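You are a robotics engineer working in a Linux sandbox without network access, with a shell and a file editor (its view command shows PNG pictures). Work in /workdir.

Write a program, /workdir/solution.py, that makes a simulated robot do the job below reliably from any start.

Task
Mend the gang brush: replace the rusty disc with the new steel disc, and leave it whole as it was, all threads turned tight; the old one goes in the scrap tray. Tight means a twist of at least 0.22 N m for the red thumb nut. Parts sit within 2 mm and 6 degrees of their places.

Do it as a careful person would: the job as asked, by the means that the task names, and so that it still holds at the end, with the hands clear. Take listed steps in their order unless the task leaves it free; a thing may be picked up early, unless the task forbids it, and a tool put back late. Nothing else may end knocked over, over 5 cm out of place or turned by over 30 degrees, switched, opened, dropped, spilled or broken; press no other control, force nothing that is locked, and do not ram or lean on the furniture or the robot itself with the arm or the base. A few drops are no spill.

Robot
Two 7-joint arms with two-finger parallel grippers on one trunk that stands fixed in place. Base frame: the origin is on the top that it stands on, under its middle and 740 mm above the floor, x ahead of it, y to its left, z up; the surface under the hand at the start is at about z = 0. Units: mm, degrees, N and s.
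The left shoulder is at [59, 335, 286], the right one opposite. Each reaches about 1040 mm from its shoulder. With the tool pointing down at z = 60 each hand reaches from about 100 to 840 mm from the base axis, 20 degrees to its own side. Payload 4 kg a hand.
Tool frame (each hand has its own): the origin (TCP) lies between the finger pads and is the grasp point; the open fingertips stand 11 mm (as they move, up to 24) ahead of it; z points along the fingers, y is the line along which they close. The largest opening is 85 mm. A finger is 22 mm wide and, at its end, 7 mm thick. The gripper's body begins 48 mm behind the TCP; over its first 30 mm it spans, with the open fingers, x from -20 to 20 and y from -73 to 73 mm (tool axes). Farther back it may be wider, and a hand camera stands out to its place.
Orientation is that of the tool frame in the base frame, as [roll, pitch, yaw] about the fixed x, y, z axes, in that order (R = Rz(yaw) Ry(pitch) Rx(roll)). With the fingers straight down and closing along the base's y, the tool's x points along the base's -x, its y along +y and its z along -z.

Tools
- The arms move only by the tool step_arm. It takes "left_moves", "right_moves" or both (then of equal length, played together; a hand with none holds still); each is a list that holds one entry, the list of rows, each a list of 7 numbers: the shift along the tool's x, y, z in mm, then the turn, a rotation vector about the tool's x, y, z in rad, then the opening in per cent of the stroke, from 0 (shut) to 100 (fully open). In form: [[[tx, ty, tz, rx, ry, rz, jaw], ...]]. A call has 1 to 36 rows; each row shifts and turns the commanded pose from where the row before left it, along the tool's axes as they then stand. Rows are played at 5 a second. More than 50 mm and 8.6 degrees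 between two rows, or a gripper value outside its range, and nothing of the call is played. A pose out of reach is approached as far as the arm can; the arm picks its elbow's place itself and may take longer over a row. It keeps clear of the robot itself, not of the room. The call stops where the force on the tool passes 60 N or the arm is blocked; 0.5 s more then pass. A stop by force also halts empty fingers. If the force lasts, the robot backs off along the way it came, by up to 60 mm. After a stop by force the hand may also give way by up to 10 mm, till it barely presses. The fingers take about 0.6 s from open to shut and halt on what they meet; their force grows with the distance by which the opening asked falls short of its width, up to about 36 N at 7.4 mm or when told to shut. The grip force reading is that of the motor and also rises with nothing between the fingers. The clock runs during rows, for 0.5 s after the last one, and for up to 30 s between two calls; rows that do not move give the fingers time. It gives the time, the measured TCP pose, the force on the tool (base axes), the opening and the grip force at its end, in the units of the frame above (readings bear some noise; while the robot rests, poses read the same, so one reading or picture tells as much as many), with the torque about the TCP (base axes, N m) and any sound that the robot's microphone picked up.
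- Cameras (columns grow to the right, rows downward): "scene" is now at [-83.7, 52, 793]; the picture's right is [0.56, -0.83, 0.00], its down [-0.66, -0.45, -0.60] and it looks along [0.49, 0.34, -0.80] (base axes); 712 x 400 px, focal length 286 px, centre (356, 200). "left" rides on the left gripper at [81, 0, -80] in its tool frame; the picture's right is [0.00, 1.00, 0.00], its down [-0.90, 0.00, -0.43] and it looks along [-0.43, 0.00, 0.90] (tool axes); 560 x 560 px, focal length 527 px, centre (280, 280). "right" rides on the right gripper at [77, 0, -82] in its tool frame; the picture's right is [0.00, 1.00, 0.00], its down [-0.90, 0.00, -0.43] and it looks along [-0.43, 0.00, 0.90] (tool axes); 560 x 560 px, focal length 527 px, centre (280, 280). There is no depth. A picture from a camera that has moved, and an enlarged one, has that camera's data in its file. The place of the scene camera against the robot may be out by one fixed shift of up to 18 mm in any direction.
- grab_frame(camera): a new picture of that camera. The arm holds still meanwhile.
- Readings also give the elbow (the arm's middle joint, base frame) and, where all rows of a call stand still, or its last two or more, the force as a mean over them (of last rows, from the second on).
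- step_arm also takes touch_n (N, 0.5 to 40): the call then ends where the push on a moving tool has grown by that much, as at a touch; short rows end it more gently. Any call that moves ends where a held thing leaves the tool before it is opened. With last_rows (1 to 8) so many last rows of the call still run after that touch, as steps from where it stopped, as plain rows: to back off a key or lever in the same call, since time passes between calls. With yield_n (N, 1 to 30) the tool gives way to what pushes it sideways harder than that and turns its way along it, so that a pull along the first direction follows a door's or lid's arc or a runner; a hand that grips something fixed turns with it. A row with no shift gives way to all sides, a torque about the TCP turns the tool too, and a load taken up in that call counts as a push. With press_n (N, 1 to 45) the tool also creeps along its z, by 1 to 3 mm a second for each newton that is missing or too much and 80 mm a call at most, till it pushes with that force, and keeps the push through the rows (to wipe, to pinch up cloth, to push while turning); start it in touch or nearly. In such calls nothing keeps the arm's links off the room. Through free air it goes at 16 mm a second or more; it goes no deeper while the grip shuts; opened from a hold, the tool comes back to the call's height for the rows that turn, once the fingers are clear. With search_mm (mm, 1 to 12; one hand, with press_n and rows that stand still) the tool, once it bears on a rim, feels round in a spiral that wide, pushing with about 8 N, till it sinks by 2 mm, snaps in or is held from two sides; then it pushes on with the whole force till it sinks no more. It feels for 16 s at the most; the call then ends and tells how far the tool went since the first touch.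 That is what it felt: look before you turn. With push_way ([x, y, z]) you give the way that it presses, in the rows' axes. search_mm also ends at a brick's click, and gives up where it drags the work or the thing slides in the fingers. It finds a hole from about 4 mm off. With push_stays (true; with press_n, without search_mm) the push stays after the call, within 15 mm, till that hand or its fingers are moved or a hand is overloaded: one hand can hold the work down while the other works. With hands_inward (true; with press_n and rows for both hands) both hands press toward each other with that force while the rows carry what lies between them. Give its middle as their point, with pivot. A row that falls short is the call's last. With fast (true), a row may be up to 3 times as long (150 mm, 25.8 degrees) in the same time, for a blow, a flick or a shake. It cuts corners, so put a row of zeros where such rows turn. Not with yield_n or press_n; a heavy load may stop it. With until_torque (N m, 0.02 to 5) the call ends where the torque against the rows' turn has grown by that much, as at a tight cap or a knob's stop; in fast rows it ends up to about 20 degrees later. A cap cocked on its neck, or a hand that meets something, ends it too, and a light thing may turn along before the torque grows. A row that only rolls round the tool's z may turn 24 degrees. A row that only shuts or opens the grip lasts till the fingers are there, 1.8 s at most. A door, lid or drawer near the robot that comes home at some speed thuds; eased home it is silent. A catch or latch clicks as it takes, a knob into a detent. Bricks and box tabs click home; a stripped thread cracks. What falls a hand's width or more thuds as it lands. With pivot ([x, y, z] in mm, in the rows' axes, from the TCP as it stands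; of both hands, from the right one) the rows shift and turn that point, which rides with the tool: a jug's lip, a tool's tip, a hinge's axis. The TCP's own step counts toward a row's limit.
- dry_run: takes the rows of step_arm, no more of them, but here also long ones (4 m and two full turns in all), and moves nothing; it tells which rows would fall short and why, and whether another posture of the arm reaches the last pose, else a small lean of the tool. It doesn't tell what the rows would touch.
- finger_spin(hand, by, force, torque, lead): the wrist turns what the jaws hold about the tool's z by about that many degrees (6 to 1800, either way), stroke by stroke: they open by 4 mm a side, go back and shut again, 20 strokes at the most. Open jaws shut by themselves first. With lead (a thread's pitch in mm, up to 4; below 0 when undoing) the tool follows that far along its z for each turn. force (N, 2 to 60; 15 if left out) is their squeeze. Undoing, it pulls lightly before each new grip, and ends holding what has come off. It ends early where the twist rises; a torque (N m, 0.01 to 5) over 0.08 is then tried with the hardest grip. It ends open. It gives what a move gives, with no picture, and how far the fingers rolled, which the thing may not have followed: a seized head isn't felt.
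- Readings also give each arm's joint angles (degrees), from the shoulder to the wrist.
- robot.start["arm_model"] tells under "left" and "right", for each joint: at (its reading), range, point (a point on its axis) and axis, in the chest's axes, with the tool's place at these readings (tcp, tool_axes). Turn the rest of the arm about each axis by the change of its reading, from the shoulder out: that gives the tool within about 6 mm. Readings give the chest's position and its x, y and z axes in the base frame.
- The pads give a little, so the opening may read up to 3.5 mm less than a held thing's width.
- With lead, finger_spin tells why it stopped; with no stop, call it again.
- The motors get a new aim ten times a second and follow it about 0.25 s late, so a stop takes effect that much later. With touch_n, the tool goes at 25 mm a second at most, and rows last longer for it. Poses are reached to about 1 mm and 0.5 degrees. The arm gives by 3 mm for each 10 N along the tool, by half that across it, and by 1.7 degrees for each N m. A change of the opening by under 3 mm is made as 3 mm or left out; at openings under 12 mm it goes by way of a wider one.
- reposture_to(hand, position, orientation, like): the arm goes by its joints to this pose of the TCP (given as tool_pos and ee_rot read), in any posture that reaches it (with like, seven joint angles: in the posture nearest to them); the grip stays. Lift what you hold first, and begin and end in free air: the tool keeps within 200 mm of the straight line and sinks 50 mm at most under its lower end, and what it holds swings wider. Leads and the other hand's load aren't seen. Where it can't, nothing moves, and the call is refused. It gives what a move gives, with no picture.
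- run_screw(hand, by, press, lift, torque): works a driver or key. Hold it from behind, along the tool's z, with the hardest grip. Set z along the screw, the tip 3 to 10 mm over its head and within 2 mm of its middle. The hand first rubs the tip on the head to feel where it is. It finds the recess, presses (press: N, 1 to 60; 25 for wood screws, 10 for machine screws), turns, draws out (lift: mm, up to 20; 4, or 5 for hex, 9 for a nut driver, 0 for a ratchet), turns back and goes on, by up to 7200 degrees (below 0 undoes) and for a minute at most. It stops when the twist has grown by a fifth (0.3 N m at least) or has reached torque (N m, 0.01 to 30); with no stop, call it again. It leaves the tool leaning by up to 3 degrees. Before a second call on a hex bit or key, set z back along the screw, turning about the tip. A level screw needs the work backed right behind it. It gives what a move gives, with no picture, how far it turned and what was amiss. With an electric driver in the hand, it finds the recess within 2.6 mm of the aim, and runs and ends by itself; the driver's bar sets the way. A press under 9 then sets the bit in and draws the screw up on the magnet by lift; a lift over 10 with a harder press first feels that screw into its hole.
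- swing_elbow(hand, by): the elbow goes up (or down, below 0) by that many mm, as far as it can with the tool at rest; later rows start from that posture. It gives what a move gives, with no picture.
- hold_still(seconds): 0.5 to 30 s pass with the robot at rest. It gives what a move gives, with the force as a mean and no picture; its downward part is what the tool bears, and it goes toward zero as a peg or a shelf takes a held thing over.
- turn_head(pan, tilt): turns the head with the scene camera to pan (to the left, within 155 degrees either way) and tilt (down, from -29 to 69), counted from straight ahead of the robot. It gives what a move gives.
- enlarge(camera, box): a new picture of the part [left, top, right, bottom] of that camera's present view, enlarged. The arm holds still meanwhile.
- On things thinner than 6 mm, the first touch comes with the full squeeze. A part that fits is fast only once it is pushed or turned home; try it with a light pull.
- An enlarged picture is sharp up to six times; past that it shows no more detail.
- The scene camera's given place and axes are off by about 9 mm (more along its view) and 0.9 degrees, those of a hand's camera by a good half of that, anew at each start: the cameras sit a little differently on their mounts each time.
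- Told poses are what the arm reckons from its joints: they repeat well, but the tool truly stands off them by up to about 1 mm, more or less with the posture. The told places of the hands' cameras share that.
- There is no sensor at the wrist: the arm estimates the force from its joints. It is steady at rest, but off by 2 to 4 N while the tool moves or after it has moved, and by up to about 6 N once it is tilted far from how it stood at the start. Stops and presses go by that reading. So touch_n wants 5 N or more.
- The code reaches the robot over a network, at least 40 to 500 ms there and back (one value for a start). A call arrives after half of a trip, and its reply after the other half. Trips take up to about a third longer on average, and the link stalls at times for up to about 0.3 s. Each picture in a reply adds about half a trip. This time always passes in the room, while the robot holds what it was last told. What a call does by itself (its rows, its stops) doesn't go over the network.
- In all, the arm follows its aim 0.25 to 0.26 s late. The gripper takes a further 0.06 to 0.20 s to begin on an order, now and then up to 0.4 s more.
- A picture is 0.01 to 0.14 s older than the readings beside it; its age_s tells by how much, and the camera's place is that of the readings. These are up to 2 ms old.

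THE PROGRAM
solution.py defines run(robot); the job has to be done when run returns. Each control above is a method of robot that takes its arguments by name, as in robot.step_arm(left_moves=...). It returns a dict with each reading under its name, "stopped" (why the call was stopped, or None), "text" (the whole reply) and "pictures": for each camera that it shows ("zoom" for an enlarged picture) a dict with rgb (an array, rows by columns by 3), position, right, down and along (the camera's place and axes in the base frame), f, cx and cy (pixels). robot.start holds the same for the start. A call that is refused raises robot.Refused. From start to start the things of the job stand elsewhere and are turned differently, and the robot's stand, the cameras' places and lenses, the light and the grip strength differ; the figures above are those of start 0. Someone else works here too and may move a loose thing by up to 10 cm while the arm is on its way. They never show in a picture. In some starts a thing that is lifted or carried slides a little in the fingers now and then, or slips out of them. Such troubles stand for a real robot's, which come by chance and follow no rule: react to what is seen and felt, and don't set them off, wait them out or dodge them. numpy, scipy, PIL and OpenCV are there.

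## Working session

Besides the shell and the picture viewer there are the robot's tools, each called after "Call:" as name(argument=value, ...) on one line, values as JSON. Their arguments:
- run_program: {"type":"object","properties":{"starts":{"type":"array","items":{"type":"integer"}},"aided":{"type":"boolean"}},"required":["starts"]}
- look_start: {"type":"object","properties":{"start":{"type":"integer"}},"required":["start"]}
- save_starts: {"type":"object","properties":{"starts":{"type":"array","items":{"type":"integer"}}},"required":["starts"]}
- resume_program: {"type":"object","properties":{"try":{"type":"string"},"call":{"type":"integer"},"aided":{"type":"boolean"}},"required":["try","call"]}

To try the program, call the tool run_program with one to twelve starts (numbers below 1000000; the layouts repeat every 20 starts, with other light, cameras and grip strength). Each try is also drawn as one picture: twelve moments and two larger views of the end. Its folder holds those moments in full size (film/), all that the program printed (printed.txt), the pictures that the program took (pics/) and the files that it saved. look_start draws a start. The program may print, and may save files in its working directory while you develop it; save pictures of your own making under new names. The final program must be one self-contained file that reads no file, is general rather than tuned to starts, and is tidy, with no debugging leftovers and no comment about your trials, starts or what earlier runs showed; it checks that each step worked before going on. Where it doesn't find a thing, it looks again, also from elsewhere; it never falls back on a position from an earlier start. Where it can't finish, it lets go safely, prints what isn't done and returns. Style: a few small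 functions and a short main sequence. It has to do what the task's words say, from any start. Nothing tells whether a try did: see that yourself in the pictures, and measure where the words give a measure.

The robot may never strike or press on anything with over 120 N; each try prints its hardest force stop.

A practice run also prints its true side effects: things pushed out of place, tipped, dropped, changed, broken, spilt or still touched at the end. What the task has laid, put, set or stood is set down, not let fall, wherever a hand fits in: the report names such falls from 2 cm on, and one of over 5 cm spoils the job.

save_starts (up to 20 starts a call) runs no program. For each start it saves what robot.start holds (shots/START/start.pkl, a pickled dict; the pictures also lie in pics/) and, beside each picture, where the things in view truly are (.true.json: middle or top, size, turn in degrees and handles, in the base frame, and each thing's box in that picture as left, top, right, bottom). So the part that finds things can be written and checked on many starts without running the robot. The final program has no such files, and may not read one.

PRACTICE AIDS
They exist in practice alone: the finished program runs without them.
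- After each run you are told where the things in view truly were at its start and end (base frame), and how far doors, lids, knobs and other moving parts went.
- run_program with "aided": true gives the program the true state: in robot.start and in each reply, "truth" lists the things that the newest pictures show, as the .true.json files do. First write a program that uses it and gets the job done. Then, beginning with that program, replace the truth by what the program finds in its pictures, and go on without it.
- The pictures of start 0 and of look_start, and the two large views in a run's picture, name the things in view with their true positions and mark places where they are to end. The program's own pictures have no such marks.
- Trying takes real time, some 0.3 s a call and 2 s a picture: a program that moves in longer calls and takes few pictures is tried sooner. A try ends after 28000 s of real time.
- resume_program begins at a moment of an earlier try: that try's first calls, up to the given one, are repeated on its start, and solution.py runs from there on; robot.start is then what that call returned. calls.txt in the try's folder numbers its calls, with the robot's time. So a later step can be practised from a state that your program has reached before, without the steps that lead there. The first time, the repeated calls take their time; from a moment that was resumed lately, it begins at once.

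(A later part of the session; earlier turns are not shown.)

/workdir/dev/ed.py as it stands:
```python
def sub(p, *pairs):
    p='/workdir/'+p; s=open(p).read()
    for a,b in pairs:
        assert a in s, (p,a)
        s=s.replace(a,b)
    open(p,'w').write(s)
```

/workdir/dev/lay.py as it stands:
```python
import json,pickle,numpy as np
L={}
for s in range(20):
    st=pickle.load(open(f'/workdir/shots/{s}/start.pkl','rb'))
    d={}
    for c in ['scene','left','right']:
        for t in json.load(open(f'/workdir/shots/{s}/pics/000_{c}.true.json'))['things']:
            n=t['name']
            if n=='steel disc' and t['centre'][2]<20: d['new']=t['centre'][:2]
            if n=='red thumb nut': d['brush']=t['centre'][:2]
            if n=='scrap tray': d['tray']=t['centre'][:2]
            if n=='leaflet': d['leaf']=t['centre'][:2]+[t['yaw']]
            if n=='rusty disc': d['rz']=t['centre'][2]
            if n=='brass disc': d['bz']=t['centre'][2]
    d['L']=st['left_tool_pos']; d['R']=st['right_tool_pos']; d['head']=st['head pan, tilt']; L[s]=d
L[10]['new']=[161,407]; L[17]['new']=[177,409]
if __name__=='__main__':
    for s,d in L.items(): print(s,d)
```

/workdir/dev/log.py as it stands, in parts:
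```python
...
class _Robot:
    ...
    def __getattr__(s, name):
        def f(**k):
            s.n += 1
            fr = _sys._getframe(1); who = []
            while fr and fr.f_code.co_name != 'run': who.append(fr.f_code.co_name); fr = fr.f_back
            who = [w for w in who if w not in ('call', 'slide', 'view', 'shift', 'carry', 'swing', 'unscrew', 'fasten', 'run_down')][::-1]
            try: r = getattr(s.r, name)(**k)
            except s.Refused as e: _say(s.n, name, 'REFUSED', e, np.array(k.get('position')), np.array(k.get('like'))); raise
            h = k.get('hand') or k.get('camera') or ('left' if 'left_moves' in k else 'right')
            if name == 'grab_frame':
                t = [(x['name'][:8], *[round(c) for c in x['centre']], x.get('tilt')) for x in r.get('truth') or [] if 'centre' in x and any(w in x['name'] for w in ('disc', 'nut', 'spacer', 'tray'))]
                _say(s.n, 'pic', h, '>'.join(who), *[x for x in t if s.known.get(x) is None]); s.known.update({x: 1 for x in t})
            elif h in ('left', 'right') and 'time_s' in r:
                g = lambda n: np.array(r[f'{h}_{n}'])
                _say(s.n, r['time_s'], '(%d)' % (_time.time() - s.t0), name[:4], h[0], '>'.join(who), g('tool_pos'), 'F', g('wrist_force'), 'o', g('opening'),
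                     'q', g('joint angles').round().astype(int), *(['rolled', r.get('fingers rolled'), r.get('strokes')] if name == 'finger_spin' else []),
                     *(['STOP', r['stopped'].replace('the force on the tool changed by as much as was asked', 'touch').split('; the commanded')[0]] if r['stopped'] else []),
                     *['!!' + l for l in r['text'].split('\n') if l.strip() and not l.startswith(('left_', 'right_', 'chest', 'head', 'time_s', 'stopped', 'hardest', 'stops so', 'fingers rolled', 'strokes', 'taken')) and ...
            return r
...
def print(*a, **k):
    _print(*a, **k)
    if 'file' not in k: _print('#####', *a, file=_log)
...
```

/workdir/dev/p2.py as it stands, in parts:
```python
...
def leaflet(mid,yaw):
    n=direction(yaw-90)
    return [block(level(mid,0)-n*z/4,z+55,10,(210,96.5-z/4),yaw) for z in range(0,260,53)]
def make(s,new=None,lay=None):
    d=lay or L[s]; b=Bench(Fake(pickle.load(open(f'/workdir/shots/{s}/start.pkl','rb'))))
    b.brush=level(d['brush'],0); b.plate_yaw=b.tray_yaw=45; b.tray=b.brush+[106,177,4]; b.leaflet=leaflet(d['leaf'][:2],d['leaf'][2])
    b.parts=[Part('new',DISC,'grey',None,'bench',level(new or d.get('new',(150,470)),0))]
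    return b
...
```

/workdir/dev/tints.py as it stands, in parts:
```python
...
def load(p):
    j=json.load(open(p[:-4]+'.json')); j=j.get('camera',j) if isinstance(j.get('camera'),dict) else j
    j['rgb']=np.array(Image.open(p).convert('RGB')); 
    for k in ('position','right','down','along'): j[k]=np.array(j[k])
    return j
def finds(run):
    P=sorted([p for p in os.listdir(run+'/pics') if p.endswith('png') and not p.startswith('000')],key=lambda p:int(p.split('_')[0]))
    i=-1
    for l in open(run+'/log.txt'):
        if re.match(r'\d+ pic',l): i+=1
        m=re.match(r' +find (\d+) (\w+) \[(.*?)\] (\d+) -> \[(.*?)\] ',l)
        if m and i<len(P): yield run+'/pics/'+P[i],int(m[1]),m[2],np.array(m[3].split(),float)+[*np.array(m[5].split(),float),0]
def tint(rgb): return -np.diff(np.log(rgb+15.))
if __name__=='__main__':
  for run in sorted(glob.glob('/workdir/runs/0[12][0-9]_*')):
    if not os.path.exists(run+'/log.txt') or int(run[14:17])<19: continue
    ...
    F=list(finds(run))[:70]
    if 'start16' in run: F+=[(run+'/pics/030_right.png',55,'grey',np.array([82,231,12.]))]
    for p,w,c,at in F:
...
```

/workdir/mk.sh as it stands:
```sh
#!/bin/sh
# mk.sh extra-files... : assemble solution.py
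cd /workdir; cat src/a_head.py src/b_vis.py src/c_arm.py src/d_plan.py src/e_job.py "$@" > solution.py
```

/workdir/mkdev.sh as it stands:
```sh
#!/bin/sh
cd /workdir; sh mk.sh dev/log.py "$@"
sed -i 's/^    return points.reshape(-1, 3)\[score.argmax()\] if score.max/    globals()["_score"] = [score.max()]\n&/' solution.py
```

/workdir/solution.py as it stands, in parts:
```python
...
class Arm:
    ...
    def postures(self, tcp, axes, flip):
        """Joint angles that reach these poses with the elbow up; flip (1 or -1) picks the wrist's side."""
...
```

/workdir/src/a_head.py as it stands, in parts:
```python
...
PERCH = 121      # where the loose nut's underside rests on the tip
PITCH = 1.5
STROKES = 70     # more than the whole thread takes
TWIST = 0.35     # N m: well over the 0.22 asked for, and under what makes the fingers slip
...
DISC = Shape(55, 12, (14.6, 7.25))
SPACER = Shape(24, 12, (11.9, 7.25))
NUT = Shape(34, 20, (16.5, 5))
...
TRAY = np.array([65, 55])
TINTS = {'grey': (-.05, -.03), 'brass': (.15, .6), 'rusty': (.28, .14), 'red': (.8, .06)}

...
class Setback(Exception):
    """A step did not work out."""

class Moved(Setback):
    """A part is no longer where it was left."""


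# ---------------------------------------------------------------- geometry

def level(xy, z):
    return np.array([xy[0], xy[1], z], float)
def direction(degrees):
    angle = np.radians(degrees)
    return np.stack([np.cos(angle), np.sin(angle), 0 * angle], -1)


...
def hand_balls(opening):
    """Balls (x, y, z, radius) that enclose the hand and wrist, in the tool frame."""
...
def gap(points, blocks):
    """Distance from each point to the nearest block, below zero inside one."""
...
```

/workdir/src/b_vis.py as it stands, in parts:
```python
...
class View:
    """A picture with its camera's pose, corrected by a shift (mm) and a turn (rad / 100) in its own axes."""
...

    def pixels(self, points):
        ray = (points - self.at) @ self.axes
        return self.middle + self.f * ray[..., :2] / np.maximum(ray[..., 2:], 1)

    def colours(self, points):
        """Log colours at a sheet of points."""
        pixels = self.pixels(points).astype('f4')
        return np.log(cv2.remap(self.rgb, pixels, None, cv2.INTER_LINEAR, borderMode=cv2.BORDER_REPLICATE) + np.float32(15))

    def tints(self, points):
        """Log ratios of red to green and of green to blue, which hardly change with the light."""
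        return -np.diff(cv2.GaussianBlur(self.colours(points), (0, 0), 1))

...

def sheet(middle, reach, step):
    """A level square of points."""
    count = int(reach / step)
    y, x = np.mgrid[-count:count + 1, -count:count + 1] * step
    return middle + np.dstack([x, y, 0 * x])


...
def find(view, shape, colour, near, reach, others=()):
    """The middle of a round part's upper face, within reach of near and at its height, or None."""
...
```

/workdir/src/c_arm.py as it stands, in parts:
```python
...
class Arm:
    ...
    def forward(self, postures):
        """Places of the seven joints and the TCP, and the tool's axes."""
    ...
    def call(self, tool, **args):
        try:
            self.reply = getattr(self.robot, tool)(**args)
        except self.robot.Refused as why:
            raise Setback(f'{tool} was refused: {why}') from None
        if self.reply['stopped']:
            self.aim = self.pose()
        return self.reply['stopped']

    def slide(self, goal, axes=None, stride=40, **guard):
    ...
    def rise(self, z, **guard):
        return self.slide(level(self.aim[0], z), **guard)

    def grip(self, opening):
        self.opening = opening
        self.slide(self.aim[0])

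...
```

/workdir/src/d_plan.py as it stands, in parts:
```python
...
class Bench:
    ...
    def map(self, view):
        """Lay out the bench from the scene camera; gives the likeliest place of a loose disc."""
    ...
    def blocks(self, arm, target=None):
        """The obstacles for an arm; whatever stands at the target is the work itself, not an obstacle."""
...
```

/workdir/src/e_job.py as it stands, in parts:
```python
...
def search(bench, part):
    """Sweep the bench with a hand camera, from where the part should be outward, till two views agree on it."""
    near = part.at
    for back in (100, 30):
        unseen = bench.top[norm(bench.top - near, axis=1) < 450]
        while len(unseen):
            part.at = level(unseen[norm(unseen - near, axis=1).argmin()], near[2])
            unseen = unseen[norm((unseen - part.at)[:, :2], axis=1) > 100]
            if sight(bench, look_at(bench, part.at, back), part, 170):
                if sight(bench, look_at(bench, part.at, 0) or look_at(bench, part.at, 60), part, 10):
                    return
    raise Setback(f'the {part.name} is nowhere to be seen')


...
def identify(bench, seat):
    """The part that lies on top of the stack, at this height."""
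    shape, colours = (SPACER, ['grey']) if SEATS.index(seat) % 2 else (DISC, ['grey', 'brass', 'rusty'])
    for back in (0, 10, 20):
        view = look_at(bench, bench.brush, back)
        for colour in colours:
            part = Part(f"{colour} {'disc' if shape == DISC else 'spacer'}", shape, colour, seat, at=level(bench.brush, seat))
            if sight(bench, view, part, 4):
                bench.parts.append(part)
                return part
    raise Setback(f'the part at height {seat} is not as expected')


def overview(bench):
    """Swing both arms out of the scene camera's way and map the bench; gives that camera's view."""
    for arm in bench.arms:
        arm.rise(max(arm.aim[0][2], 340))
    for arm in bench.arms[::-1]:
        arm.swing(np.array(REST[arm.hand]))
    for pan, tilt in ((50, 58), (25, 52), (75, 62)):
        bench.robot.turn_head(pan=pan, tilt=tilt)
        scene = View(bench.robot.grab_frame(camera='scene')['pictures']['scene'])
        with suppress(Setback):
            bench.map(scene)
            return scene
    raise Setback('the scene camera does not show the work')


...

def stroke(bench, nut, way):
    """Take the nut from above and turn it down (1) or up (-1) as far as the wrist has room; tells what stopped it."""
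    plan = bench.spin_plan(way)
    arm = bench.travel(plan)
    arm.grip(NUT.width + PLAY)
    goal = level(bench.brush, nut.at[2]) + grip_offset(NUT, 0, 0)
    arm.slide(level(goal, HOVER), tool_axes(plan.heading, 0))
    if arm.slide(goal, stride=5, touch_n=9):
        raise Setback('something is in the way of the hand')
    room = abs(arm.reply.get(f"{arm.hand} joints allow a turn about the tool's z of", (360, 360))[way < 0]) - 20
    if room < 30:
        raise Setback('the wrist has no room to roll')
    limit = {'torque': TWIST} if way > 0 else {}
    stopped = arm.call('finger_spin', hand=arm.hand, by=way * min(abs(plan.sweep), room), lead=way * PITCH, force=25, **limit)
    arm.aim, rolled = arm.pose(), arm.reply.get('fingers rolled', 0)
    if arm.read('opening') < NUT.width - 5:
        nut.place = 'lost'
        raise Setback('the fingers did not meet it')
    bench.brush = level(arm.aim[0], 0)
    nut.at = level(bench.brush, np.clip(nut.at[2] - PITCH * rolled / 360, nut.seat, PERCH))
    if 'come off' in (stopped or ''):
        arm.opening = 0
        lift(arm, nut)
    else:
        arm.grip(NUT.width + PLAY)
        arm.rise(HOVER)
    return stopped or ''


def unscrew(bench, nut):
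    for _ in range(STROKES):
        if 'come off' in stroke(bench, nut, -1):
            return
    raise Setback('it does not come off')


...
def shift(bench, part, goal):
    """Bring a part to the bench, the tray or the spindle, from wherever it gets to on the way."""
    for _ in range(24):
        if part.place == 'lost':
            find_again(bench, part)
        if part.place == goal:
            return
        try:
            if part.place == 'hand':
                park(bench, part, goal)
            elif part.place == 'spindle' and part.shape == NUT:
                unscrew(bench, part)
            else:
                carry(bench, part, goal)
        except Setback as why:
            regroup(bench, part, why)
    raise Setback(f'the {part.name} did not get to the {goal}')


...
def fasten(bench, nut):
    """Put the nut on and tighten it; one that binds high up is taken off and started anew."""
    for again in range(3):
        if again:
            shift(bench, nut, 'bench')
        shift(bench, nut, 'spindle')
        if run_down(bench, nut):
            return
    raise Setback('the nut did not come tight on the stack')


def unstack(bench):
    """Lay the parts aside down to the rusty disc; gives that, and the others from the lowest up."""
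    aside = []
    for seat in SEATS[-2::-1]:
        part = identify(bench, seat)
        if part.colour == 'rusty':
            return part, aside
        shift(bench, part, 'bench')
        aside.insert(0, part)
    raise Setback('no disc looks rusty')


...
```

```bash
cd /workdir/dev && cat > tints2.py <<'E'
from tints import *
WOOD=np.array([.3,.42])
def wood(rgb):
    t=tint(cv2.blur(rgb,(5,5))[::8,::8]).reshape(-1,2); w=WOOD
    for r in (.25,.15,.1):
        n=t[norm(t-w,axis=1)<r]
        if len(n): w=np.median(n,0)
    return w,len(n)/len(t)
if __name__=='__main__':
  A={}
  for run in sorted(glob.glob('/workdir/runs/0[12][0-9]_*')):
    if not os.path.exists(run+'/log.txt') or int(run[14:17])<19: continue
    D={}
    F=list(finds(run))[:70]
    if 'start16' in run: F+=[(run+'/pics/030_right.png',55,'grey',np.array([82,231,12.]))]
    for p,w,c,at in F:
        j=load(p); v=View(j); cam=p.split('_')[-1][0]
        ring=at+.38*w*direction(np.arange(0,360,5))
        px=v.pixels(ring).round().astype(int).clip(0,559); t=tint(cv2.GaussianBlur(j['rgb'],(0,0),1)[px[:,1],px[:,0]]).mean(0)
        d=D.setdefault(cam,{}); W,share=wood(j['rgb'])
        if w>12: A.setdefault(c[:2]+str(w),[]).append(t-W)
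        d.setdefault('wood',[]).append([*W,share])
    for cam,d in D.items(): print(run[14:].replace('_start','/').ljust(6),cam,np.min(d['wood'],0),np.median(d['wood'],0),np.max(d['wood'],0))
  for k,v in A.items(): print(k,len(v),*np.percentile(v,[0,2,50,98,100],axis=0))
  pickle=__import__('pickle'); pickle.dump(A,open('/tmp/A.pkl','wb'))
E
time python tints2.py
```

```text
019/0  r [ 0.19  0.28  0.42] [ 0.20  0.28  0.56] [ 0.20  0.28  0.61]
019/0  l [ 0.18  0.28  0.34] [ 0.19  0.30  0.41] [ 0.20  0.30  0.70]
019/1  r [ 0.14  0.24  0.27] [ 0.14  0.25  0.44] [ 0.15  0.26  0.77]
019/12 l [ 0.17  0.27  0.28] [ 0.18  0.27  0.55] [ 0.19  0.29  0.85]
019/2  l [ 0.13  0.22  0.13] [ 0.13  0.22  0.53] [ 0.15  0.54  0.82]
019/5  r [ 0.18  0.25  0.25] [ 0.18  0.26  0.43] [ 0.19  0.27  0.68]
019/6  r [ 0.18  0.28  0.28] [ 0.19  0.29  0.50] [ 0.20  0.30  0.75]
020/10 l [ 0.16  0.20  0.31] [ 0.16  0.21  0.51] [ 0.17  0.22  0.72]
020/13 l [ 0.22  0.34  0.29] [ 0.22  0.35  0.53] [ 0.23  0.36  0.73]
020/14 r [ 0.28  0.36  0.18] [ 0.28  0.37  0.50] [ 0.30  0.38  0.79]
020/15 r [ 0.17  0.25  0.29] [ 0.17  0.25  0.47] [ 0.18  0.27  0.77]
020/17 r [ 0.17  0.23  0.37] [ 0.17  0.23  0.62] [ 0.17  0.23  0.64]
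020/17 l [ 0.17  0.20  0.28] [ 0.18  0.22  0.52] [ 0.18  0.22  0.77]
020/3  l [ 0.21  0.27  0.27] [ 0.21  0.27  0.53] [ 0.22  0.28  0.82]
024/11 r [ 0.19  0.28  0.28] [ 0.19  0.28  0.49] [ 0.21  0.30  0.81]
024/13 l [ 0.22  0.34  0.29] [ 0.22  0.35  0.53] [ 0.23  0.36  0.79]
024/15 r [ 0.17  0.26  0.51] [ 0.17  0.26  0.67] [ 0.18  0.27  0.77]
024/22 l [ 0.18  0.26  0.31] [ 0.18  0.26  0.56] [ 0.19  0.28  0.82]
024/25 r [ 0.27  0.30  0.27] [ 0.27  0.30  0.46] [ 0.28  0.32  0.71]
024/4  r [ 0.22  0.32  0.28] [ 0.22  0.32  0.49] [ 0.23  0.34  0.82]
025/16 r [ 0.34  0.35  0.68] [ 0.34  0.35  0.72] [ 0.34  0.35  0.76]
025/18 l [ 0.20  0.22  0.28] [ 0.20  0.23  0.53] [ 0.21  0.25  0.80]
025/19 r [ 0.20  0.28  0.28] [ 0.20  0.29  0.54] [ 0.21  0.30  0.80]
025/35 r [ 0.23  0.31  0.47] [ 0.23  0.31  0.61] [ 0.24  0.32  0.70]
025/7  r [ 0.16  0.25  0.25] [ 0.17  0.25  0.45] [ 0.18  0.26  0.78]
025/8  r [ 0.14  0.23  0.28] [ 0.14  0.23  0.43] [ 0.15  0.25  0.78]
025/9  r [ 0.18  0.25  0.29] [ 0.18  0.26  0.53] [ 0.20  0.28  0.76]
re34 233 [ 0.26 -0.25] [ 0.34 -0.24] [ 0.56 -0.20] [ 0.73 -0.13] [ 0.82 -0.07]
gr55 395 [-0.21 -0.30] [-0.21 -0.29] [-0.20 -0.27] [-0.16 -0.23] [-0.16 -0.22]
gr24 431 [-0.20 -0.29] [-0.20 -0.28] [-0.10 -0.16] [-0.02  0.05] [-0.01  0.08]
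br55 248 [-0.04  0.00] [-0.04  0.18] [ 0.01  0.32] [ 0.02  0.35] [ 0.02  0.36]
ru55 94 [ 0.09 -0.14] [ 0.10 -0.13] [ 0.14 -0.10] [ 0.21 -0.08] [ 0.22 -0.07]
real	0m35.997s
user	0m31.329s
sys	0m2.492s
```

```bash
cd /workdir/dev && python - <<'E'
from ed import sub
sub('src/a_head.py',("TINTS = {'grey': (-.05, -.03), 'brass': (.15, .6), 'rusty': (.28, .14), 'red': (.8, .06)}",
"WOOD = (.2, .28)                                     # the bench's tint under a neutral light\nTINTS = {'grey': (0, 0), 'brass': (.2, .6), 'rusty': (.34, .18), 'red': (.8, .08)}"))
sub('src/b_vis.py',('''
    def pixels(self, points):''','''        self.cast = colour_cast(self.rgb)

    def pixels(self, points):'''),
('''        """Log ratios of red to green and of green to blue, which hardly change with the light."""
        return -np.diff(cv2.GaussianBlur(self.colours(points), (0, 0), 1))''','''        """Log ratios of red to green and of green to blue, as they would be under a neutral light."""
        return -np.diff(cv2.GaussianBlur(self.colours(points), (0, 0), 1)) - self.cast'''),
('''def sheet(middle''','''def colour_cast(rgb):
    """How far light and camera have shifted the tint of the bench's wood."""
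    tints = -np.diff(np.log(cv2.blur(rgb, (5, 5))[::8, ::8] + 15.)).reshape(-1, 2) - WOOD
    cast = np.array([.1, .12])    # begin on the warm side, away from the floor's and the leaflet's tints
    for within in (.25, .15, .1):
        wood = tints[norm(tints - cast, axis=1) < within]
        cast = np.median(wood, 0) if len(wood) else cast
    return cast.astype('f4')


def sheet(middle'''))
E
cd .. && sh mk.sh && cd dev && cat > tints3.py <<'E'
from tints import *
from multiprocessing import Pool
def one(run):
    A=[]
    F=list(finds(run))[:70]
    if 'start16' in run: F+=[(run+'/pics/030_right.png',55,'grey',np.array([82,231,12.]))]
    for p,w,c,at in F:
        if w==12: continue
        j=load(p); v=View(j); sh={55:DISC,24:SPACER,34:NUT}[w]
        top=find(v,sh,None,at,14)
        if top is None: A.append(('none'+str(w),[0,0],p)); continue
        t=v.tints((top+.38*w*direction(np.arange(0,360,5)))[None]).mean((0,1))
        A.append((c[:2]+str(w),t,p))
    return A
if __name__=='__main__':
  runs=[run for run in sorted(glob.glob('/workdir/runs/0[12][0-9]_*')) if os.path.exists(run+'/log.txt') and int(run[14:17])>=19]
  A={}
  for R in Pool(2).map(one,runs):
    for k,t,p in R: A.setdefault(k,[]).append((t,p))
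  for k,v in A.items():
    t=np.array([x[0] for x in v]); print(k,len(v),*np.percentile(t,[0,2,50,98,100],axis=0), v[t[:,0].argmin()][1][14:], v[t[:,0].argmax()][1][14:])
E
time python tints3.py
```

```text
re34 224 [ 0.76  0.05] [ 0.78  0.05] [ 0.84  0.07] [ 0.95  0.10] [ 1.03  0.14] 020_start13/pics/020_left.png 024_start4/pics/597_right.png
gr55 391 [-0.01 -0.02] [-0.01 -0.02] [ 0.00  0.00] [ 0.01  0.01] [ 0.01  0.01] 020_start17/pics/326_left.png 024_start4/pics/331_right.png
gr24 415 [-0.02 -0.02] [-0.01 -0.01] [ 0.00  0.00] [ 0.03  0.03] [ 0.07  0.08] 025_start19/pics/380_right.png 019_start0/pics/155_left.png
br55 245 [ 0.20  0.57] [ 0.20  0.58] [ 0.21  0.63] [ 0.22  0.66] [ 0.23  0.68] 020_start13/pics/351_left.png 025_start9/pics/272_right.png
ru55 89 [ 0.30  0.15] [ 0.32  0.16] [ 0.34  0.18] [ 0.36  0.19] [ 0.36  0.20] 019_start0/pics/174_left.png 024_start11/pics/307_right.png
none55 12 [ 0.00  0.00] [ 0.00  0.00] [ 0.00  0.00] [ 0.00  0.00] [ 0.00  0.00] 019_start0/pics/219_left.png 019_start0/pics/219_left.png
none34 9 [ 0.00  0.00] [ 0.00  0.00] [ 0.00  0.00] [ 0.00  0.00] [ 0.00  0.00] 019_start0/pics/330_left.png 019_start0/pics/330_left.png
none24 16 [ 0.00  0.00] [ 0.00  0.00] [ 0.00  0.00] [ 0.00  0.00] [ 0.00  0.00] 019_start6/pics/264_right.png 019_start6/pics/264_right.png
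real	1m35.774s
user	2m38.457s
sys	0m10.321s
```

```bash
cd /workdir/dev && python - <<'E'
from ed import sub
sub('src/a_head.py',("STROKES = 70 ","STROKES = 50 "),("'brass': (.2, .6), 'rusty': (.34, .18), 'red': (.8, .08)","'brass': (.21, .63), 'rusty': (.34, .18), 'red': (.84, .07)"),
('''class Moved(Setback):
    """A part is no longer where it was left."""
''','''class Moved(Setback):
    """A part is no longer where it was left."""


class DeadEnd(Exception):
    """There is nothing left to try."""
'''))
sub('src/b_vis.py',('''        self.cast = colour_cast(self.rgb)
''',''),("- self.cast","- colour_cast(self.rgb)"))
sub('src/e_job.py',
("raise Setback(f'the {part.name} is nowhere to be seen')","raise DeadEnd(f'the {part.name} is nowhere to be seen')"),
("raise Setback('it does not come off')","raise DeadEnd('the nut does not come off')"),
("raise Setback(f'the {part.name} did not get to the {goal}')","raise DeadEnd(f'the {part.name} did not get to the {goal}')"),
("raise Setback('the nut did not come tight on the stack')","raise DeadEnd('the nut did not come tight on the stack')"),
("raise Setback('no disc looks rusty')","raise DeadEnd('no disc looks rusty')"),
("raise Setback(f'the part at height {seat} is not as expected')","raise DeadEnd(f'the part at height {seat} is not as expected')"),
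("raise Setback('the scene camera does not show the work')","raise DeadEnd('the scene camera does not show the work')"),
('''    except Setback as why:
        print(f'Not done''','''    except (Setback, DeadEnd) as why:
        print(f'Not done'''),
('''    except Setback as why:
        print(f'The arm is''','''    except (Setback, DeadEnd) as why:
        print(f'The arm is'''),
('''def stroke(bench, nut, way):''','''def pulls_free(arm):
    """Shut the fingers on the nut and try it with a light pull."""
    arm.grip(0)
    return not arm.rise(arm.aim[0][2] + 8, stride=1.5, touch_n=8)


def stroke(bench, nut, way):'''),
('''    if 'come off' in (stopped or ''):
''','''    if 'come off' in stopped or (way < 0 and nut.at[2] == PERCH and pulls_free(arm)):
'''),
("    return stopped or ''\n","    return stopped\n"),
('''        if 'come off' in stroke(bench, nut, -1):
            return
''','''        stroke(bench, nut, -1)
        if nut.place == 'hand':
            return
'''))
sub('src/c_arm.py',("        return self.reply['stopped']\n","        return self.reply['stopped'] or ''\n"))
sub('dev/log.py',("            s.n += 1\n","            s.n += 1\n            if _time.time() - s.t0 > 2400: raise RuntimeError('practice time limit')\n"))
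E
cd .. && sed -n '/^def pulls_free/,/^# ---.*the job/p' src/e_job.py; grep -h 'fing ' runs/024_start25/log.txt | grep -B2 'come off' | cut -c1-200;  grep -n -B8 -A3 'did not come down' runs/025_start9/log.txt | cut -c1-220
```

```text
def pulls_free(arm):
    """Shut the fingers on the nut and try it with a light pull."""
    arm.grip(0)
    return not arm.rise(arm.aim[0][2] + 8, stride=1.5, touch_n=8)


def stroke(bench, nut, way):
    """Take the nut from above and turn it down (1) or up (-1) as far as the wrist has room; tells what stopped it."""
    plan = bench.spin_plan(way)
    arm = bench.travel(plan)
    arm.grip(NUT.width + PLAY)
    goal = level(bench.brush, nut.at[2]) + grip_offset(NUT, 0, 0)
    arm.slide(level(goal, HOVER), tool_axes(plan.heading, 0))
    if arm.slide(goal, stride=5, touch_n=9):
        raise Setback('something is in the way of the hand')
    room = abs(arm.reply.get(f"{arm.hand} joints allow a turn about the tool's z of", (360, 360))[way < 0]) - 20
    if room < 30:
        raise Setback('the wrist has no room to roll')
    limit = {'torque': TWIST} if way > 0 else {}
    stopped = arm.call('finger_spin', hand=arm.hand, by=way * min(abs(plan.sweep), room), lead=way * PITCH, force=25, **limit)
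    arm.aim, rolled = arm.pose(), arm.reply.get('fingers rolled', 0)
    if arm.read('opening') < NUT.width - 5:
        nut.place = 'lost'
        raise Setback('the fingers did not meet it')
    bench.brush = level(arm.aim[0], 0)
    nut.at = level(bench.brush, np.clip(nut.at[2] - PITCH * rolled / 360, nut.seat, PERCH))
    if 'come off' in stopped or (way < 0 and nut.at[2] == PERCH and pulls_free(arm)):
        arm.opening = 0
        lift(arm, nut)
    else:
        arm.grip(NUT.width + PLAY)
        arm.rise(HOVER)
    return stopped


def unscrew(bench, nut):
    for _ in range(STROKES):
        stroke(bench, nut, -1)
        if nut.place == 'hand':
            return
    raise DeadEnd('the nut does not come off')


# ---------------------------------------------------------------- the job
162 468.3 (668) fing r stroke [113.1 211.3 149.7] F [-0.3 -0.4  0. ] o 50.0 q [ 69  43 -28  78  21  64 -40] rolled -120.0 2
170 492.4 (694) fing r stroke [113.6 212.4 150. ] F [-0.2 -0.7  0.8] o 49.2 q [ 69  43 -28  78  21  64 -40] rolled -120.0 2
178 514.2 (721) fing r stroke [113.7 212.3 155.5] F [-0.5 -0.6 -2.7] o 33.2 q [ 69  43 -28  77  20  65 -39] rolled -120.0 2 STOP it has come off its thread and is still held
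255-237 593.8 (585) step r unstack>take>grip [190.3 281.4 101. ] F [-1.8  1.  -2.3] o 54.0 q [ 60  64   0  52 -38  82 121]
256-238 595.6 (588) step r unstack>take>lift>rise [190.3 280.8 181. ] F [-1.6  0.1 -4.7] o 54.0 q [ 60  59  -1  48 -37  89 115]
257-239 598.9 (595) repo r unstack>park>set_down>travel [215.7 214.9 270.1] F [-0.9  0.5 -2.6] o 54.0 q [ 61  43  -3  54 -19  92 120]
258-240 601.4 (599) repo r unstack>park>set_down>travel [189.9  40.  246.1] F [-1.4  2.4 -2.8] o 54.0 q [ 55  24  -4  92 -15  78 135]
259-241 603.8 (603) repo r unstack>park>set_down>travel [ 107.9 -166.9  200.5] F [-0.7  1.3 -3.1] o 54.0 q [ 49   5  -3 129 -12  66 151]
260-242 605.7 (606) repo r unstack>park>set_down>travel [175.5 -71.3 179.8] F [-2.   1.6 -3.7] o 54.0 q [ 31  24  -1 120 -33  67 149]
261-243 606.9 (608) step r unstack>park>set_down [175.8 -72.3  64.6] F [-1.4  1.2 -3.6] o 54.0 q [ 30  41  -3 124 -39  50 163]
262-244 609.9 (612) step r unstack>park>set_down>lower [174.1 -68.4  44.2] F [ 0.   1.5 -4.4] o 54.0 q [ 27  44  -9 124 -37  44 161] STOP stopped in row 9 (right hand): the arm was blocked (upper arm on something outside
263:##### brass disc: it did not come down on its place
264-245 611.5 (614) step r unstack>regroup>rise [174.  -69.1 180.7] F [-2.7  0.1 -4.8] o 54.0 q [ 28  24  -7 119 -31  66 147]
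265-246 614.2 (620) repo r unstack>park>set_down>travel [188.9 -61.4 228.7] F [ 0.6  0.  -4.2] o 54.0 q [ 27  12  -8 119 -31  65 146]
266-247 618.0 (626) repo r unstack>park>set_down>travel [-146.1  124.   275.4] F [-0.6  1.  -3.7] o 54.0 q [ 89  27  -4  90 -39  70 127]
```

```bash
cd /workdir && sed -n '262p' runs/025_start9/log.txt; grep -l 'blocked' runs/0[12][0-9]_*/log.txt; grep -h 'blocked' runs/019*/log.txt runs/02*/log.txt | cut -c1-330 | head; cd dev; cat > q1.py <<'E'
from p2 import *
b=make(9); a=b.arms[0]
print(a.forward(np.array([27,44,-9,124,-37,44,161.]))[0]); print(L[9])
print(b.leaflet[0])
E
python q1.py; ls ../runs/025_start9/film
```

```text
244 609.9 (612) step r unstack>park>set_down>lower [174.1 -68.4  44.2] F [ 0.   1.5 -4.4] o 54.0 q [ 27  44  -9 124 -37  44 161] STOP stopped in row 9 (right hand): the arm was blocked (upper arm on something outside) !!the right upper arm leant on something, up to 61 N
runs/020_start15/log.txt
runs/025_start9/log.txt
155 682.7 (795) step r unstack>park>set_down>lower [287.2 266.7  23.3] F [ 2.7 -2.  -0.7] o 54.5 q [ 29  67 -52 103 122  21 -71] STOP stopped in row 14 (right hand): the arm was blocked !!the right upper arm leant on something, up to 42 N
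244 609.9 (612) step r unstack>park>set_down>lower [174.1 -68.4  44.2] F [ 0.   1.5 -4.4] o 54.0 q [ 27  44  -9 124 -37  44 161] STOP stopped in row 9 (right hand): the arm was blocked (upper arm on something outside) !!the right upper arm leant on something, up to 61 N
[[  60. -330.  157.]
 [  62. -335.  286.]
 [ 196. -274.  437.]
 [ 322. -203.  589.]
 [ 344. -154.  387.]
 [ 357. -132.  284.]
 [ 256.  -97.  155.]
 [ 170.  -68.   46.]]
{'new': [91.0, 175.0], 'bz': 82.0, 'brush': [184.0, 283.0], 'rz': 58.0, 'leaf': [406.0, 181.0, -133.0], 'tray': [290.0, 460.0], 'L': [411.6, 460.5, 331.0], 'R': [376.1, 7.6, 353.1], 'head': [43.7, 60.8]}
(np.float64(406.0), np.float64(181.0), np.float64(-0.6819983600624984), np.float64(-0.7313537016191706), 210, 96.5, 10, 55)
00_0s.png
01_40s.png
02_87s.png
03_124s.png
04_196s.png
05_291s.png
06_433s.png
07_601s.png
08_825s.png
09_971s.png
10_1144s.png
11_1288s.png
```

```bash
cd /workdir/dev; grep -l 'leant\|struck\|rammed' ../runs/0[12][0-9]_*/log.txt; grep -ho '!!.*' ../runs/019*/log.txt ../runs/02*/log.txt | sed 's/[0-9.-]\+/N/g' | sort | uniq -c | sort -rn | head; cat > q2.py <<'E'
from p2 import *
import re,glob
b=make(9); A={a.hand[0]:a for a in b.arms}
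n=np.array([1,-1,0])/2**.5; m=np.array([-1,-1,0])/2**.5
for f in sorted(glob.glob('../runs/019*/log.txt')+glob.glob('../runs/02*/log.txt')):
    R=[]
    for i,l in enumerate(open(f)):
        g=re.match(r'\d+ [\d.]+ \(\d+\) \w+ ([rl]) (\S+) .* q \[(.*?)\]',l)
        if g and i<1500: R.append((g[1],g[2],np.array(g[3].split(),float),'leant' in l))
    Q=np.array([r[2] for r in R if r[0]=='r']); W=[r for r in R if r[0]=='r']
    P=A['r'].forward(Q)[0]; e=P[:,3]@n; k=e.argmax()
    print(f[8:-8],'elbow max %.0f z %.0f'%(e[k],P[k,3,2]),W[k][1][-40:],Q[k],'LEANT' if W[k][3] else '','| others %.0f'%(P[:,4:]@n).max())
E
python q2.py
```

```text
../runs/020_start14/log.txt
../runs/020_start15/log.txt
../runs/025_start19/log.txt
../runs/025_start9/log.txt
      5 !!the right upper arm leant on something, up to N N
      4 !!heard: thud
      1 !!the right wrist leant on something, up to N N
019_start0 elbow max 281 z 707 withdraw>rest>travel [46.  0. -4. 59.  0. 60.  0.]  | others 262
019_start1 elbow max 298 z 661 survey>search>look_at>travel [ 40.  27.  -4. 114. -53.  51. 126.]  | others 292
019_start12 elbow max 281 z 707 survey>overview [53.  0.  3. 60.  0. 60.  0.]  | others 259
019_start2 elbow max 281 z 707 survey>overview [53.  0.  3. 60.  1. 60.  0.]  | others 259
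019_start5 elbow max 281 z 707 withdraw>rest>travel [44.  0. -6. 60.  0. 60.  0.]  | others 259
019_start6 elbow max 288 z 704 survey>search>look_at>travel [ 54.  -6.   0.  68.   6.  53. -38.]  | others 259
020_start10 elbow max 281 z 707 survey>overview [55.  0.  5. 60.  0. 60.  0.]  | others 262
020_start13 elbow max 281 z 707 survey>overview [53.  0.  3. 60.  0. 60.  0.]  | others 262
020_start14 elbow max 281 z 707 withdraw>withdraw>rest>travel [47.  0. -3. 60.  0. 60.  0.]  | others 264
020_start15 elbow max 390 z 455 unstack>park>set_down>lower [ 29.  67. -52. 103. 122.  21. -71.] LEANT | others 259
020_start17 elbow max 281 z 707 spin>travel>rest>travel [51.  0.  1. 60.  0. 60.  0.]  | others 262
020_start3 elbow max 281 z 707 survey>overview [54.  0.  4. 60.  0. 60.  0.]  | others 259
024_start11 elbow max 286 z 688 survey>search>look_at>travel [ 43.  17.  -2. 132. 113. -42. -48.]  | others 277
024_start13 elbow max 281 z 707 survey>overview [51.  0.  1. 60.  0. 60.  0.]  | others 262
024_start15 elbow max 281 z 707 survey>overview [53.  0.  3. 60. -1. 60.  0.]  | others 259
024_start22 elbow max 281 z 707 survey>overview [52.  0.  2. 60.  0. 61.  0.]  | others 274
024_start25 elbow max 281 z 707 withdraw>withdraw>rest>travel [49.  0. -2. 60.  0. 60.  0.]  | others 259
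024_start4 elbow max 354 z 699 find_again>search>look_at>travel [ 148.  -11.   -8.  142. -148.  -62.   47.]  | others 365
025_start16 elbow max 308 z 705 survey>search>look_at>travel [  96.   -5.    2.  128. -164.  -57.    3.]  | others 316
025_start18 elbow max 281 z 707 survey>overview [55.  0.  5. 60.  0. 60.  0.]  | others 259
025_start19 elbow max 383 z 568 take [ 26.  48.  -9. 119. -36.  44. 159.]  | others 364
025_start35 elbow max 281 z 707 survey>overview [54.  0.  4. 60.  0. 60.  0.]  | others 263
025_start7 elbow max 281 z 707 withdraw>rest>travel [48.  0. -3. 59.  0. 61.  0.]  | others 259
025_start8 elbow max 306 z 686 survey>search>look_at>travel [ 34.  18.   0. 130. 125. -52. -41.]  | others 332
025_start9 elbow max 371 z 589 unstack>park>set_down>lower [ 27.  44.  -9. 124. -37.  44. 161.] LEANT | others 356
```

View /workdir/runs/025_start9/film/07_601s.png

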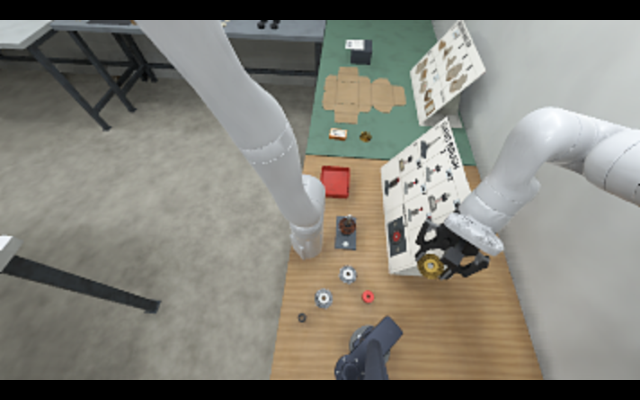

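```bash
cd /workdir; for r in 020_start14 020_start15 025_start19; do echo $r; grep -B2 -A1 'leant' runs/$r/log.txt | grep -v find | cut -c1-260; done; grep -i 'lean' runs/025_start19/printed.txt; ls runs/025_start19
```

```text
020_start14
198 630.8 (795) step r take [ 97.7 202.5  69.8] F [ 3.8 -1.9  0.7] o 66.8 q [  66   42   -4  119 -104   28  151]
199 633.5 (799) step r take [ 98.5 202.6  25. ] F [ 3.  -0.8 -0.3] o 66.8 q [  68   48   -1  119 -114   32  161] !!the right wrist leant on something, up to 5 N
200 635.2 (801) step r take>grip [ 98.4 202.5  25. ] F [ 2.5  0.  -0.1] o 54.8 q [  68   48   -1  119 -114   32  162]
020_start15
153 677.3 (786) repo r unstack>park>set_down>travel [289.6 264.4 180. ] F [ 2.7 -1.6 -2.3] o 54.7 q [ 60  34   0 101 117 -21 -94]
154 679.3 (789) step r unstack>park>set_down [291.  264.1  64.5] F [ 3.5 -0.1  0.2] o 54.7 q [ 30  59 -48 103 112  15 -67]
155 682.7 (795) step r unstack>park>set_down>lower [287.2 266.7  23.3] F [ 2.7 -2.  -0.7] o 54.5 q [ 29  67 -52 103 122  21 -71] STOP stopped in row 14 (right hand): the arm was blocked !!the right upper arm leant on something, up to 42 N
156 684.0 (796) step r unstack>park>set_down>lower>grip [287.6 266.4  23.4] F [2.7 0.  0. ] o 67.6 q [ 29  67 -52 103 122  21 -70] !!the right upper arm leant on something, up to 10 N
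157 686.1 (798) step r unstack>park>set_down>lower>rise [288.8 266.2 180.8] F [ 3.1 -0.5 -1.1] o 67.6 q [ 60  34   0 100 118 -21 -95] !!the right upper arm leant on something, up to 8 N
158 pic right unstack>park>set_down ('brass di', 288, 275, 6, 0)
025_start19
254 666.1 (657) repo r unstack>park>set_down>travel [194.9 -51.5 180.1] F [-0.2  0.3 -1.7] o 54.4 q [ 31  27  -3 115 -32  68 146]
255 667.4 (659) step r unstack>park>set_down [195.5 -51.8  64.4] F [-1.1 -0.6 -2.1] o 54.4 q [ 30  42  -4 119 -38  52 159]
256 670.9 (664) step r unstack>park>set_down>lower [194.7 -52.   25. ] F [-0.9 -0.3 -0.9] o 54.4 q [ 27  48  -8 118 -37  45 160] STOP stopped in row 14 (right hand): touch !!the right upper arm leant on something, up to 8 N
257 672.0 (665) step r unstack>park>set_down>lower>grip [194.7 -52.   25. ] F [-0.9 -0.4 -1.3] o 67.6 q [ 27  48  -8 119 -37  45 160]
calls.txt
film
film.png
log.txt
pics
printed.txt
solution.py
```

```bash
cd /workdir/dev; grep -c 'bend / 1.5' ../runs/020_start15/solution.py ../runs/024_start4/solution.py; cat > q3.py <<'E'
from p2 import *
import re,glob
b=make(9); A={a.hand[0]:a for a in b.arms}
print(A['r'].range.T)
seen=set()
for f in sorted(glob.glob('../runs/019*/log.txt')+glob.glob('../runs/02*/log.txt')):
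    last={}
    for i,l in enumerate(open(f)):
        g=re.match(r'\d+ [\d.]+ \(\d+\) (\w+) ([rl]) (\S+) \[(.*?)\].* q \[(.*?)\]',l)
        if g and i<1200:
            q=np.array(g[5].split(),float); h=g[2]
            if g[1]=='repo': last[h]=q; continue
            if h not in last or 'stroke' in g[3] or 'spin' in g[3].split('>') or g[1]=='fing' or 'overview' in g[3]: continue
            e=norm(A[h].forward(q)[0][3]-A[h].forward(A[h].postures(A[h].forward(q)[0][7][None],A[h].forward(q)[1][None],1)[0])[0][3])
            key=(f,tuple(last[h]//15))
            if e>55 and key not in seen:
                seen.add(key); print(f[8:-8].replace('_start','/'),h,g[3][-22:].ljust(22),last[h],'->',q,'elbow off %.0f'%e)
E
python q3.py | cut -c1-170
```

```text
../runs/020_start15/solution.py:1
../runs/024_start4/solution.py:1
[[-175. -126. -175.    2. -175. -117. -175.]
 [ 175.  126.  175.  145.  175.  117.  175.]]
019/1 r ck>park>set_down>lower [ 79.  31.  -4. 105. -60.  37. 107.] -> [ 70.  52. -16. 109. -92.  22. 150.] elbow off 64
019/1 r take                   [ 79.  31.  -4. 105. -61.  36. 107.] -> [ 70.  52. -16. 109. -90.  22. 147.] elbow off 64
019/12 l ck>park>set_down>lower [  17.   25.    2.  118.   28.   70. -153.] -> [  27.   48.   16.  123.   25.   42. -157.] elbow off 62
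019/12 l ck>park>set_down>lower [  36.   23.    0.  121.   28.   69. -154.] -> [  47.   47.   17.  126.   25.   40. -157.] elbow off 65
019/12 l take                   [  35.   23.   -1.  121.   29.   69. -154.] -> [  48.   47.   18.  125.   24.   40. -156.] elbow off 69
019/12 l take                   [  40.   22.    1.  123.   33.   66. -151.] -> [  53.   48.   20.  128.   30.   35. -156.] elbow off 78
019/2 l ck>park>set_down>lower [  31.   27.    0.  114.   19.   76. -162.] -> [  42.   48.   16.  119.   11.   50. -157.] elbow off 61
019/6 r take                   [ 82.  24.  -1. 120.  47.  -5. -41.] -> [ 96.  40.  19. 125.  31. -28. -29.] elbow off 64
020/10 l ck>park>set_down>lower [  49.   26.    0.  117.   20.   74. -161.] -> [  62.   48.   18.  121.   11.   46. -155.] elbow off 69
020/10 l ck>park>set_down>lower [  67.   26.    1.  116.   15.   76. -165.] -> [  80.   48.   19.  121.    4.   49. -156.] elbow off 73
020/10 l ck>park>set_down>lower [  68.   26.    0.  115.   26.   73. -154.] -> [  79.   48.   15.  120.   22.   45. -156.] elbow off 57
020/10 l take                   [  50.   26.    1.  117.   20.   75. -160.] -> [  61.   49.   18.  121.   12.   46. -156.] elbow off 70
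020/13 l ck>park>set_down>lower [  77.   28.    0.  113.   15.   78. -165.] -> [  89.   49.   19.  117.    5.   52. -156.] elbow off 73
020/13 l take                   [ -19.   29.    3.  111.   13.   79. -164.] -> [  -9.   50.   17.  115.    3.   54. -158.] elbow off 66
020/13 l thread_on>lower        [  33.   20.    0.  127.   25.   68. -159.] -> [  45.   38.   17.  132.   22.   45. -158.] elbow off 56
020/14 r take                   [ 81.  32.  -3. 104. -61.  36. 105.] -> [ 72.  52. -17. 108. -91.  21. 148.] elbow off 67
020/15 r regroup>grip           [ 80.  43.  -2.  66.   2.  71. 107.] -> [ 65.  46. -34.  66.  25.  73. 167.] elbow off 86
020/15 r unstack>park>set_down  [ 60.  34.   0. 101. 117. -21. -94.] -> [ 30.  59. -48. 103. 112.  15. -67.] elbow off 188
024/13 l ck>park>set_down>lower [  76.   28.    0.  113.   15.   78. -165.] -> [  89.   49.   19.  117.    4.   52. -156.] elbow off 73
024/13 l take                   [ -18.   28.    4.  111.   12.   79. -165.] -> [  -9.   50.   17.  115.    3.   54. -158.] elbow off 66
024/13 l take                   [  83.   30.    1.  108.   11.   81. -168.] -> [  93.   44.   16.  112.    4.   63. -160.] elbow off 55
024/25 r unstack>park>set_down  [ 59.  34.   1.  99. 117. -30. -86.] -> [ 47.  48. -17. 102.  93. -14. -52.] elbow off 61
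024/25 r take                   [ 60.  34.   2.  99. 117. -30. -86.] -> [ 48.  48. -16. 102.  96. -15. -56.] elbow off 57
024/4 r ck>park>set_down>lower [ 68.  31.  -3. 105. -57.  44. 112.] -> [ 60.  52. -14. 109. -77.  28. 144.] elbow off 56
024/4 r ck>park>set_down>lower [ 56.  38.   1.  91. -58.  34.  90.] -> [ 44.  56. -18.  94. -78.  15. 123.] elbow off 68
024/4 r take                   [ 56.  38.   1.  91. -57.  34.  89.] -> [ 44.  56. -18.  94. -75.  15. 121.] elbow off 68
025/18 l ck>park>set_down>lower [  51.   24.    0.  119.   19.   74. -163.] -> [  64.   48.   18.  124.   10.   45. -157.] elbow off 70
025/7 r ck>park>set_down>lower [ 65.  30.  -3. 109. -61.  39. 112.] -> [ 58.  50. -14. 113. -92.  25. 153.] elbow off 55
025/8 r ck>park>set_down>lower [ 65.  30.  -3. 109. -61.  39. 112.] -> [ 58.  50. -14. 112. -91.  25. 153.] elbow off 55
025/8 r ck>park>set_down>lower [ 55.  37.   1.  94. -59.  33.  93.] -> [ 41.  56. -21.  97. -85.  13. 133.] elbow off 81
```

```bash
cd /workdir/dev; cat > q4.py <<'E'
from p2 import *
b=make(14); a=b.arms[0]; print(L[14])
q=np.array([68,48,-1,119,-114,32,161.]); P,ax=a.forward(q); print(P); print(ax.T*100)
b.parts=[]
B=b.blocks(a); balls=hand_balls(67)
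hand=P[7]+balls[:,:3]@ax.T
for k,bl in enumerate(B):
    g=gap(hand,[bl])-balls[:,3]; f=gap(np.linspace(P[3],P[5],6),[bl])-55
    if min(g.min(),f.min())<40: print(k,np.array(bl),g.min().round(),balls[g.argmin()],hand[g.argmin()],f.min().round())
E
python q4.py; grep -n 'take' ../runs/020_start14/log.txt | sed -n '1,400p' | grep -n '^2[0-9][0-9]:19[4-9]\|^2[0-9][0-9]:20[0-3]' | cut -c1-200; grep '^19[0-9] \|^20[0-4] ' ../runs/020_start14/log.txt | cut -c1-170; ls ../runs/020_start14/film
```

```text
{'new': [95.0, 208.0], 'bz': 82.0, 'brush': [184.0, 283.0], 'rz': 58.0, 'leaf': [395.0, 196.0, -150.0], 'tray': [290.0, 460.0], 'L': [362.8, 540.7, 407.5], 'R': [375.9, 10.2, 287.4], 'head': [32.4, 61.2]}
[[  60. -330.  158.]
 [  65. -332.  286.]
 [ 129. -190.  427.]
 [ 182.  -42.  567.]
 [ 191.    5.  365.]
 [ 198.   27.  261.]
 [ 146.  120.  132.]
 [ 101.  199.   23.]]
[[-37.  68.  64.]
 [ 87.  49.  -1.]
 [-31.  55. -77.]]
6 [184. 283.   1.   1.  55.  32.   0.   8.] 20.0 [-4. 38.  3.  8.] [136. 216.  18.] 266.0
11 [395. 196.  -1.  -0. 210.  96.  10.  55.] -6.0 [  0.  50. -62.  21.] [165. 189.  70.] 154.0
12 [402. 185.  -1.  -0. 210.  83.  10. 108.] -9.0 [   0.    0. -130.   46.] [142. 127. 123.] 102.0
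13 [408. 173.  -1.  -0. 210.  70.  10. 161.] -12.0 [   0.    0. -180.   46.] [158.  99. 161.] 51.0
14 [415. 162.  -1.  -0. 210.  57.  10. 214.] -12.0 [   0.    0. -230.   46.] [174.  71. 200.] 4.0
15 [422. 150.  -1.  -0. 210.  44.  10. 267.] -12.0 [   0.    0. -280.   46.] [189.  44. 239.] -20.0
62:224:194 627.2 (789) step r take [ 98.3 202.5 180.2] F [ 3.3  0.7 -0.1] o 66.8 q [ 66  27  -4 115 -70  30 111]
63:225:195 pic right take
64:227:196 629.6 (793) step r take [ 99.3 202.4  70.1] F [4.1 0.1 0.2] o 66.8 q [  66   42   -4  119 -104   28  150]
65:228:197 pic right take
66:230:198 630.8 (795) step r take [ 97.7 202.5  69.8] F [ 3.8 -1.9  0.7] o 66.8 q [  66   42   -4  119 -104   28  151]
67:231:199 633.5 (799) step r take [ 98.5 202.6  25. ] F [ 3.  -0.8 -0.3] o 66.8 q [  68   48   -1  119 -114   32  161] !!the right wrist leant on something, up to 5 N
68:232:200 635.2 (801) step r take>grip [ 98.4 202.5  25. ] F [ 2.5  0.  -0.1] o 54.8 q [  68   48   -1  119 -114   32  162]
69:233:201 638.1 (807) step r take>lift>rise [ 97.4 202.  180.3] F [ 1.7  0.1 -0.5] o 54.8 q [ 68  27  -2 115 -71  31 112]
190 621.1 (782) repo r take>travel [ 75.1 162.  207.9] F [4.3 1.4 0.9] o 66.8 q [ 63  43  -4  79 -36  83  94]
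191 623.7 (785) repo r take>travel [ 44.3  95.3 177.3] F [3.8 0.1 1. ] o 66.8 q [ 61  26  -3 119 -58  50  95]
192 625.5 (787) repo r take>travel [ 97.4 203.7 180.3] F [ 2.8 -0.6 -1.4] o 66.8 q [ 66  27  -4 114 -70  30 111]
193 626.4 (788) step r take>grip [ 97.2 203.5 180.5] F [ 2.8 -0.5 -1.7] o 66.8 q [ 66  27  -4 114 -70  30 111]
194 627.2 (789) step r take [ 98.3 202.5 180.2] F [ 3.3  0.7 -0.1] o 66.8 q [ 66  27  -4 115 -70  30 111]
195 pic right take
196 629.6 (793) step r take [ 99.3 202.4  70.1] F [4.1 0.1 0.2] o 66.8 q [  66   42   -4  119 -104   28  150]
197 pic right take
198 630.8 (795) step r take [ 97.7 202.5  69.8] F [ 3.8 -1.9  0.7] o 66.8 q [  66   42   -4  119 -104   28  151]
199 633.5 (799) step r take [ 98.5 202.6  25. ] F [ 3.  -0.8 -0.3] o 66.8 q [  68   48   -1  119 -114   32  161] !!the right wrist leant on something, up to 5 N
200 635.2 (801) step r take>grip [ 98.4 202.5  25. ] F [ 2.5  0.  -0.1] o 54.8 q [  68   48   -1  119 -114   32  162]
201 638.1 (807) step r take>lift>rise [ 97.4 202.  180.3] F [ 1.7  0.1 -0.5] o 54.8 q [ 68  27  -2 115 -71  31 112]
202 reposture_to REFUSED it found no way there; nothing moved [290.6 256.5 392.4] [ 67.1  11.9  -1.6 107.5 -75.6  -0.3 102.6]
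203 reposture_to REFUSED it found no way there; nothing moved [290.6 256.5 392.4] [ 67.1  11.9  -1.6 107.5 -75.6  -0.3 102.6]
204 640.7 (811) repo r thread_on>travel [197.7 250.1 270.8] F [ 2.4 -2.6 -2.1] o 54.8 q [ 69  19   0 111 -73  16 107]
00_0s.png
01_22s.png
02_40s.png
03_61s.png
04_152s.png
05_389s.png
06_460s.png
07_574s.png
08_673s.png
09_789s.png
10_1041s.png
11_1187s.png
```

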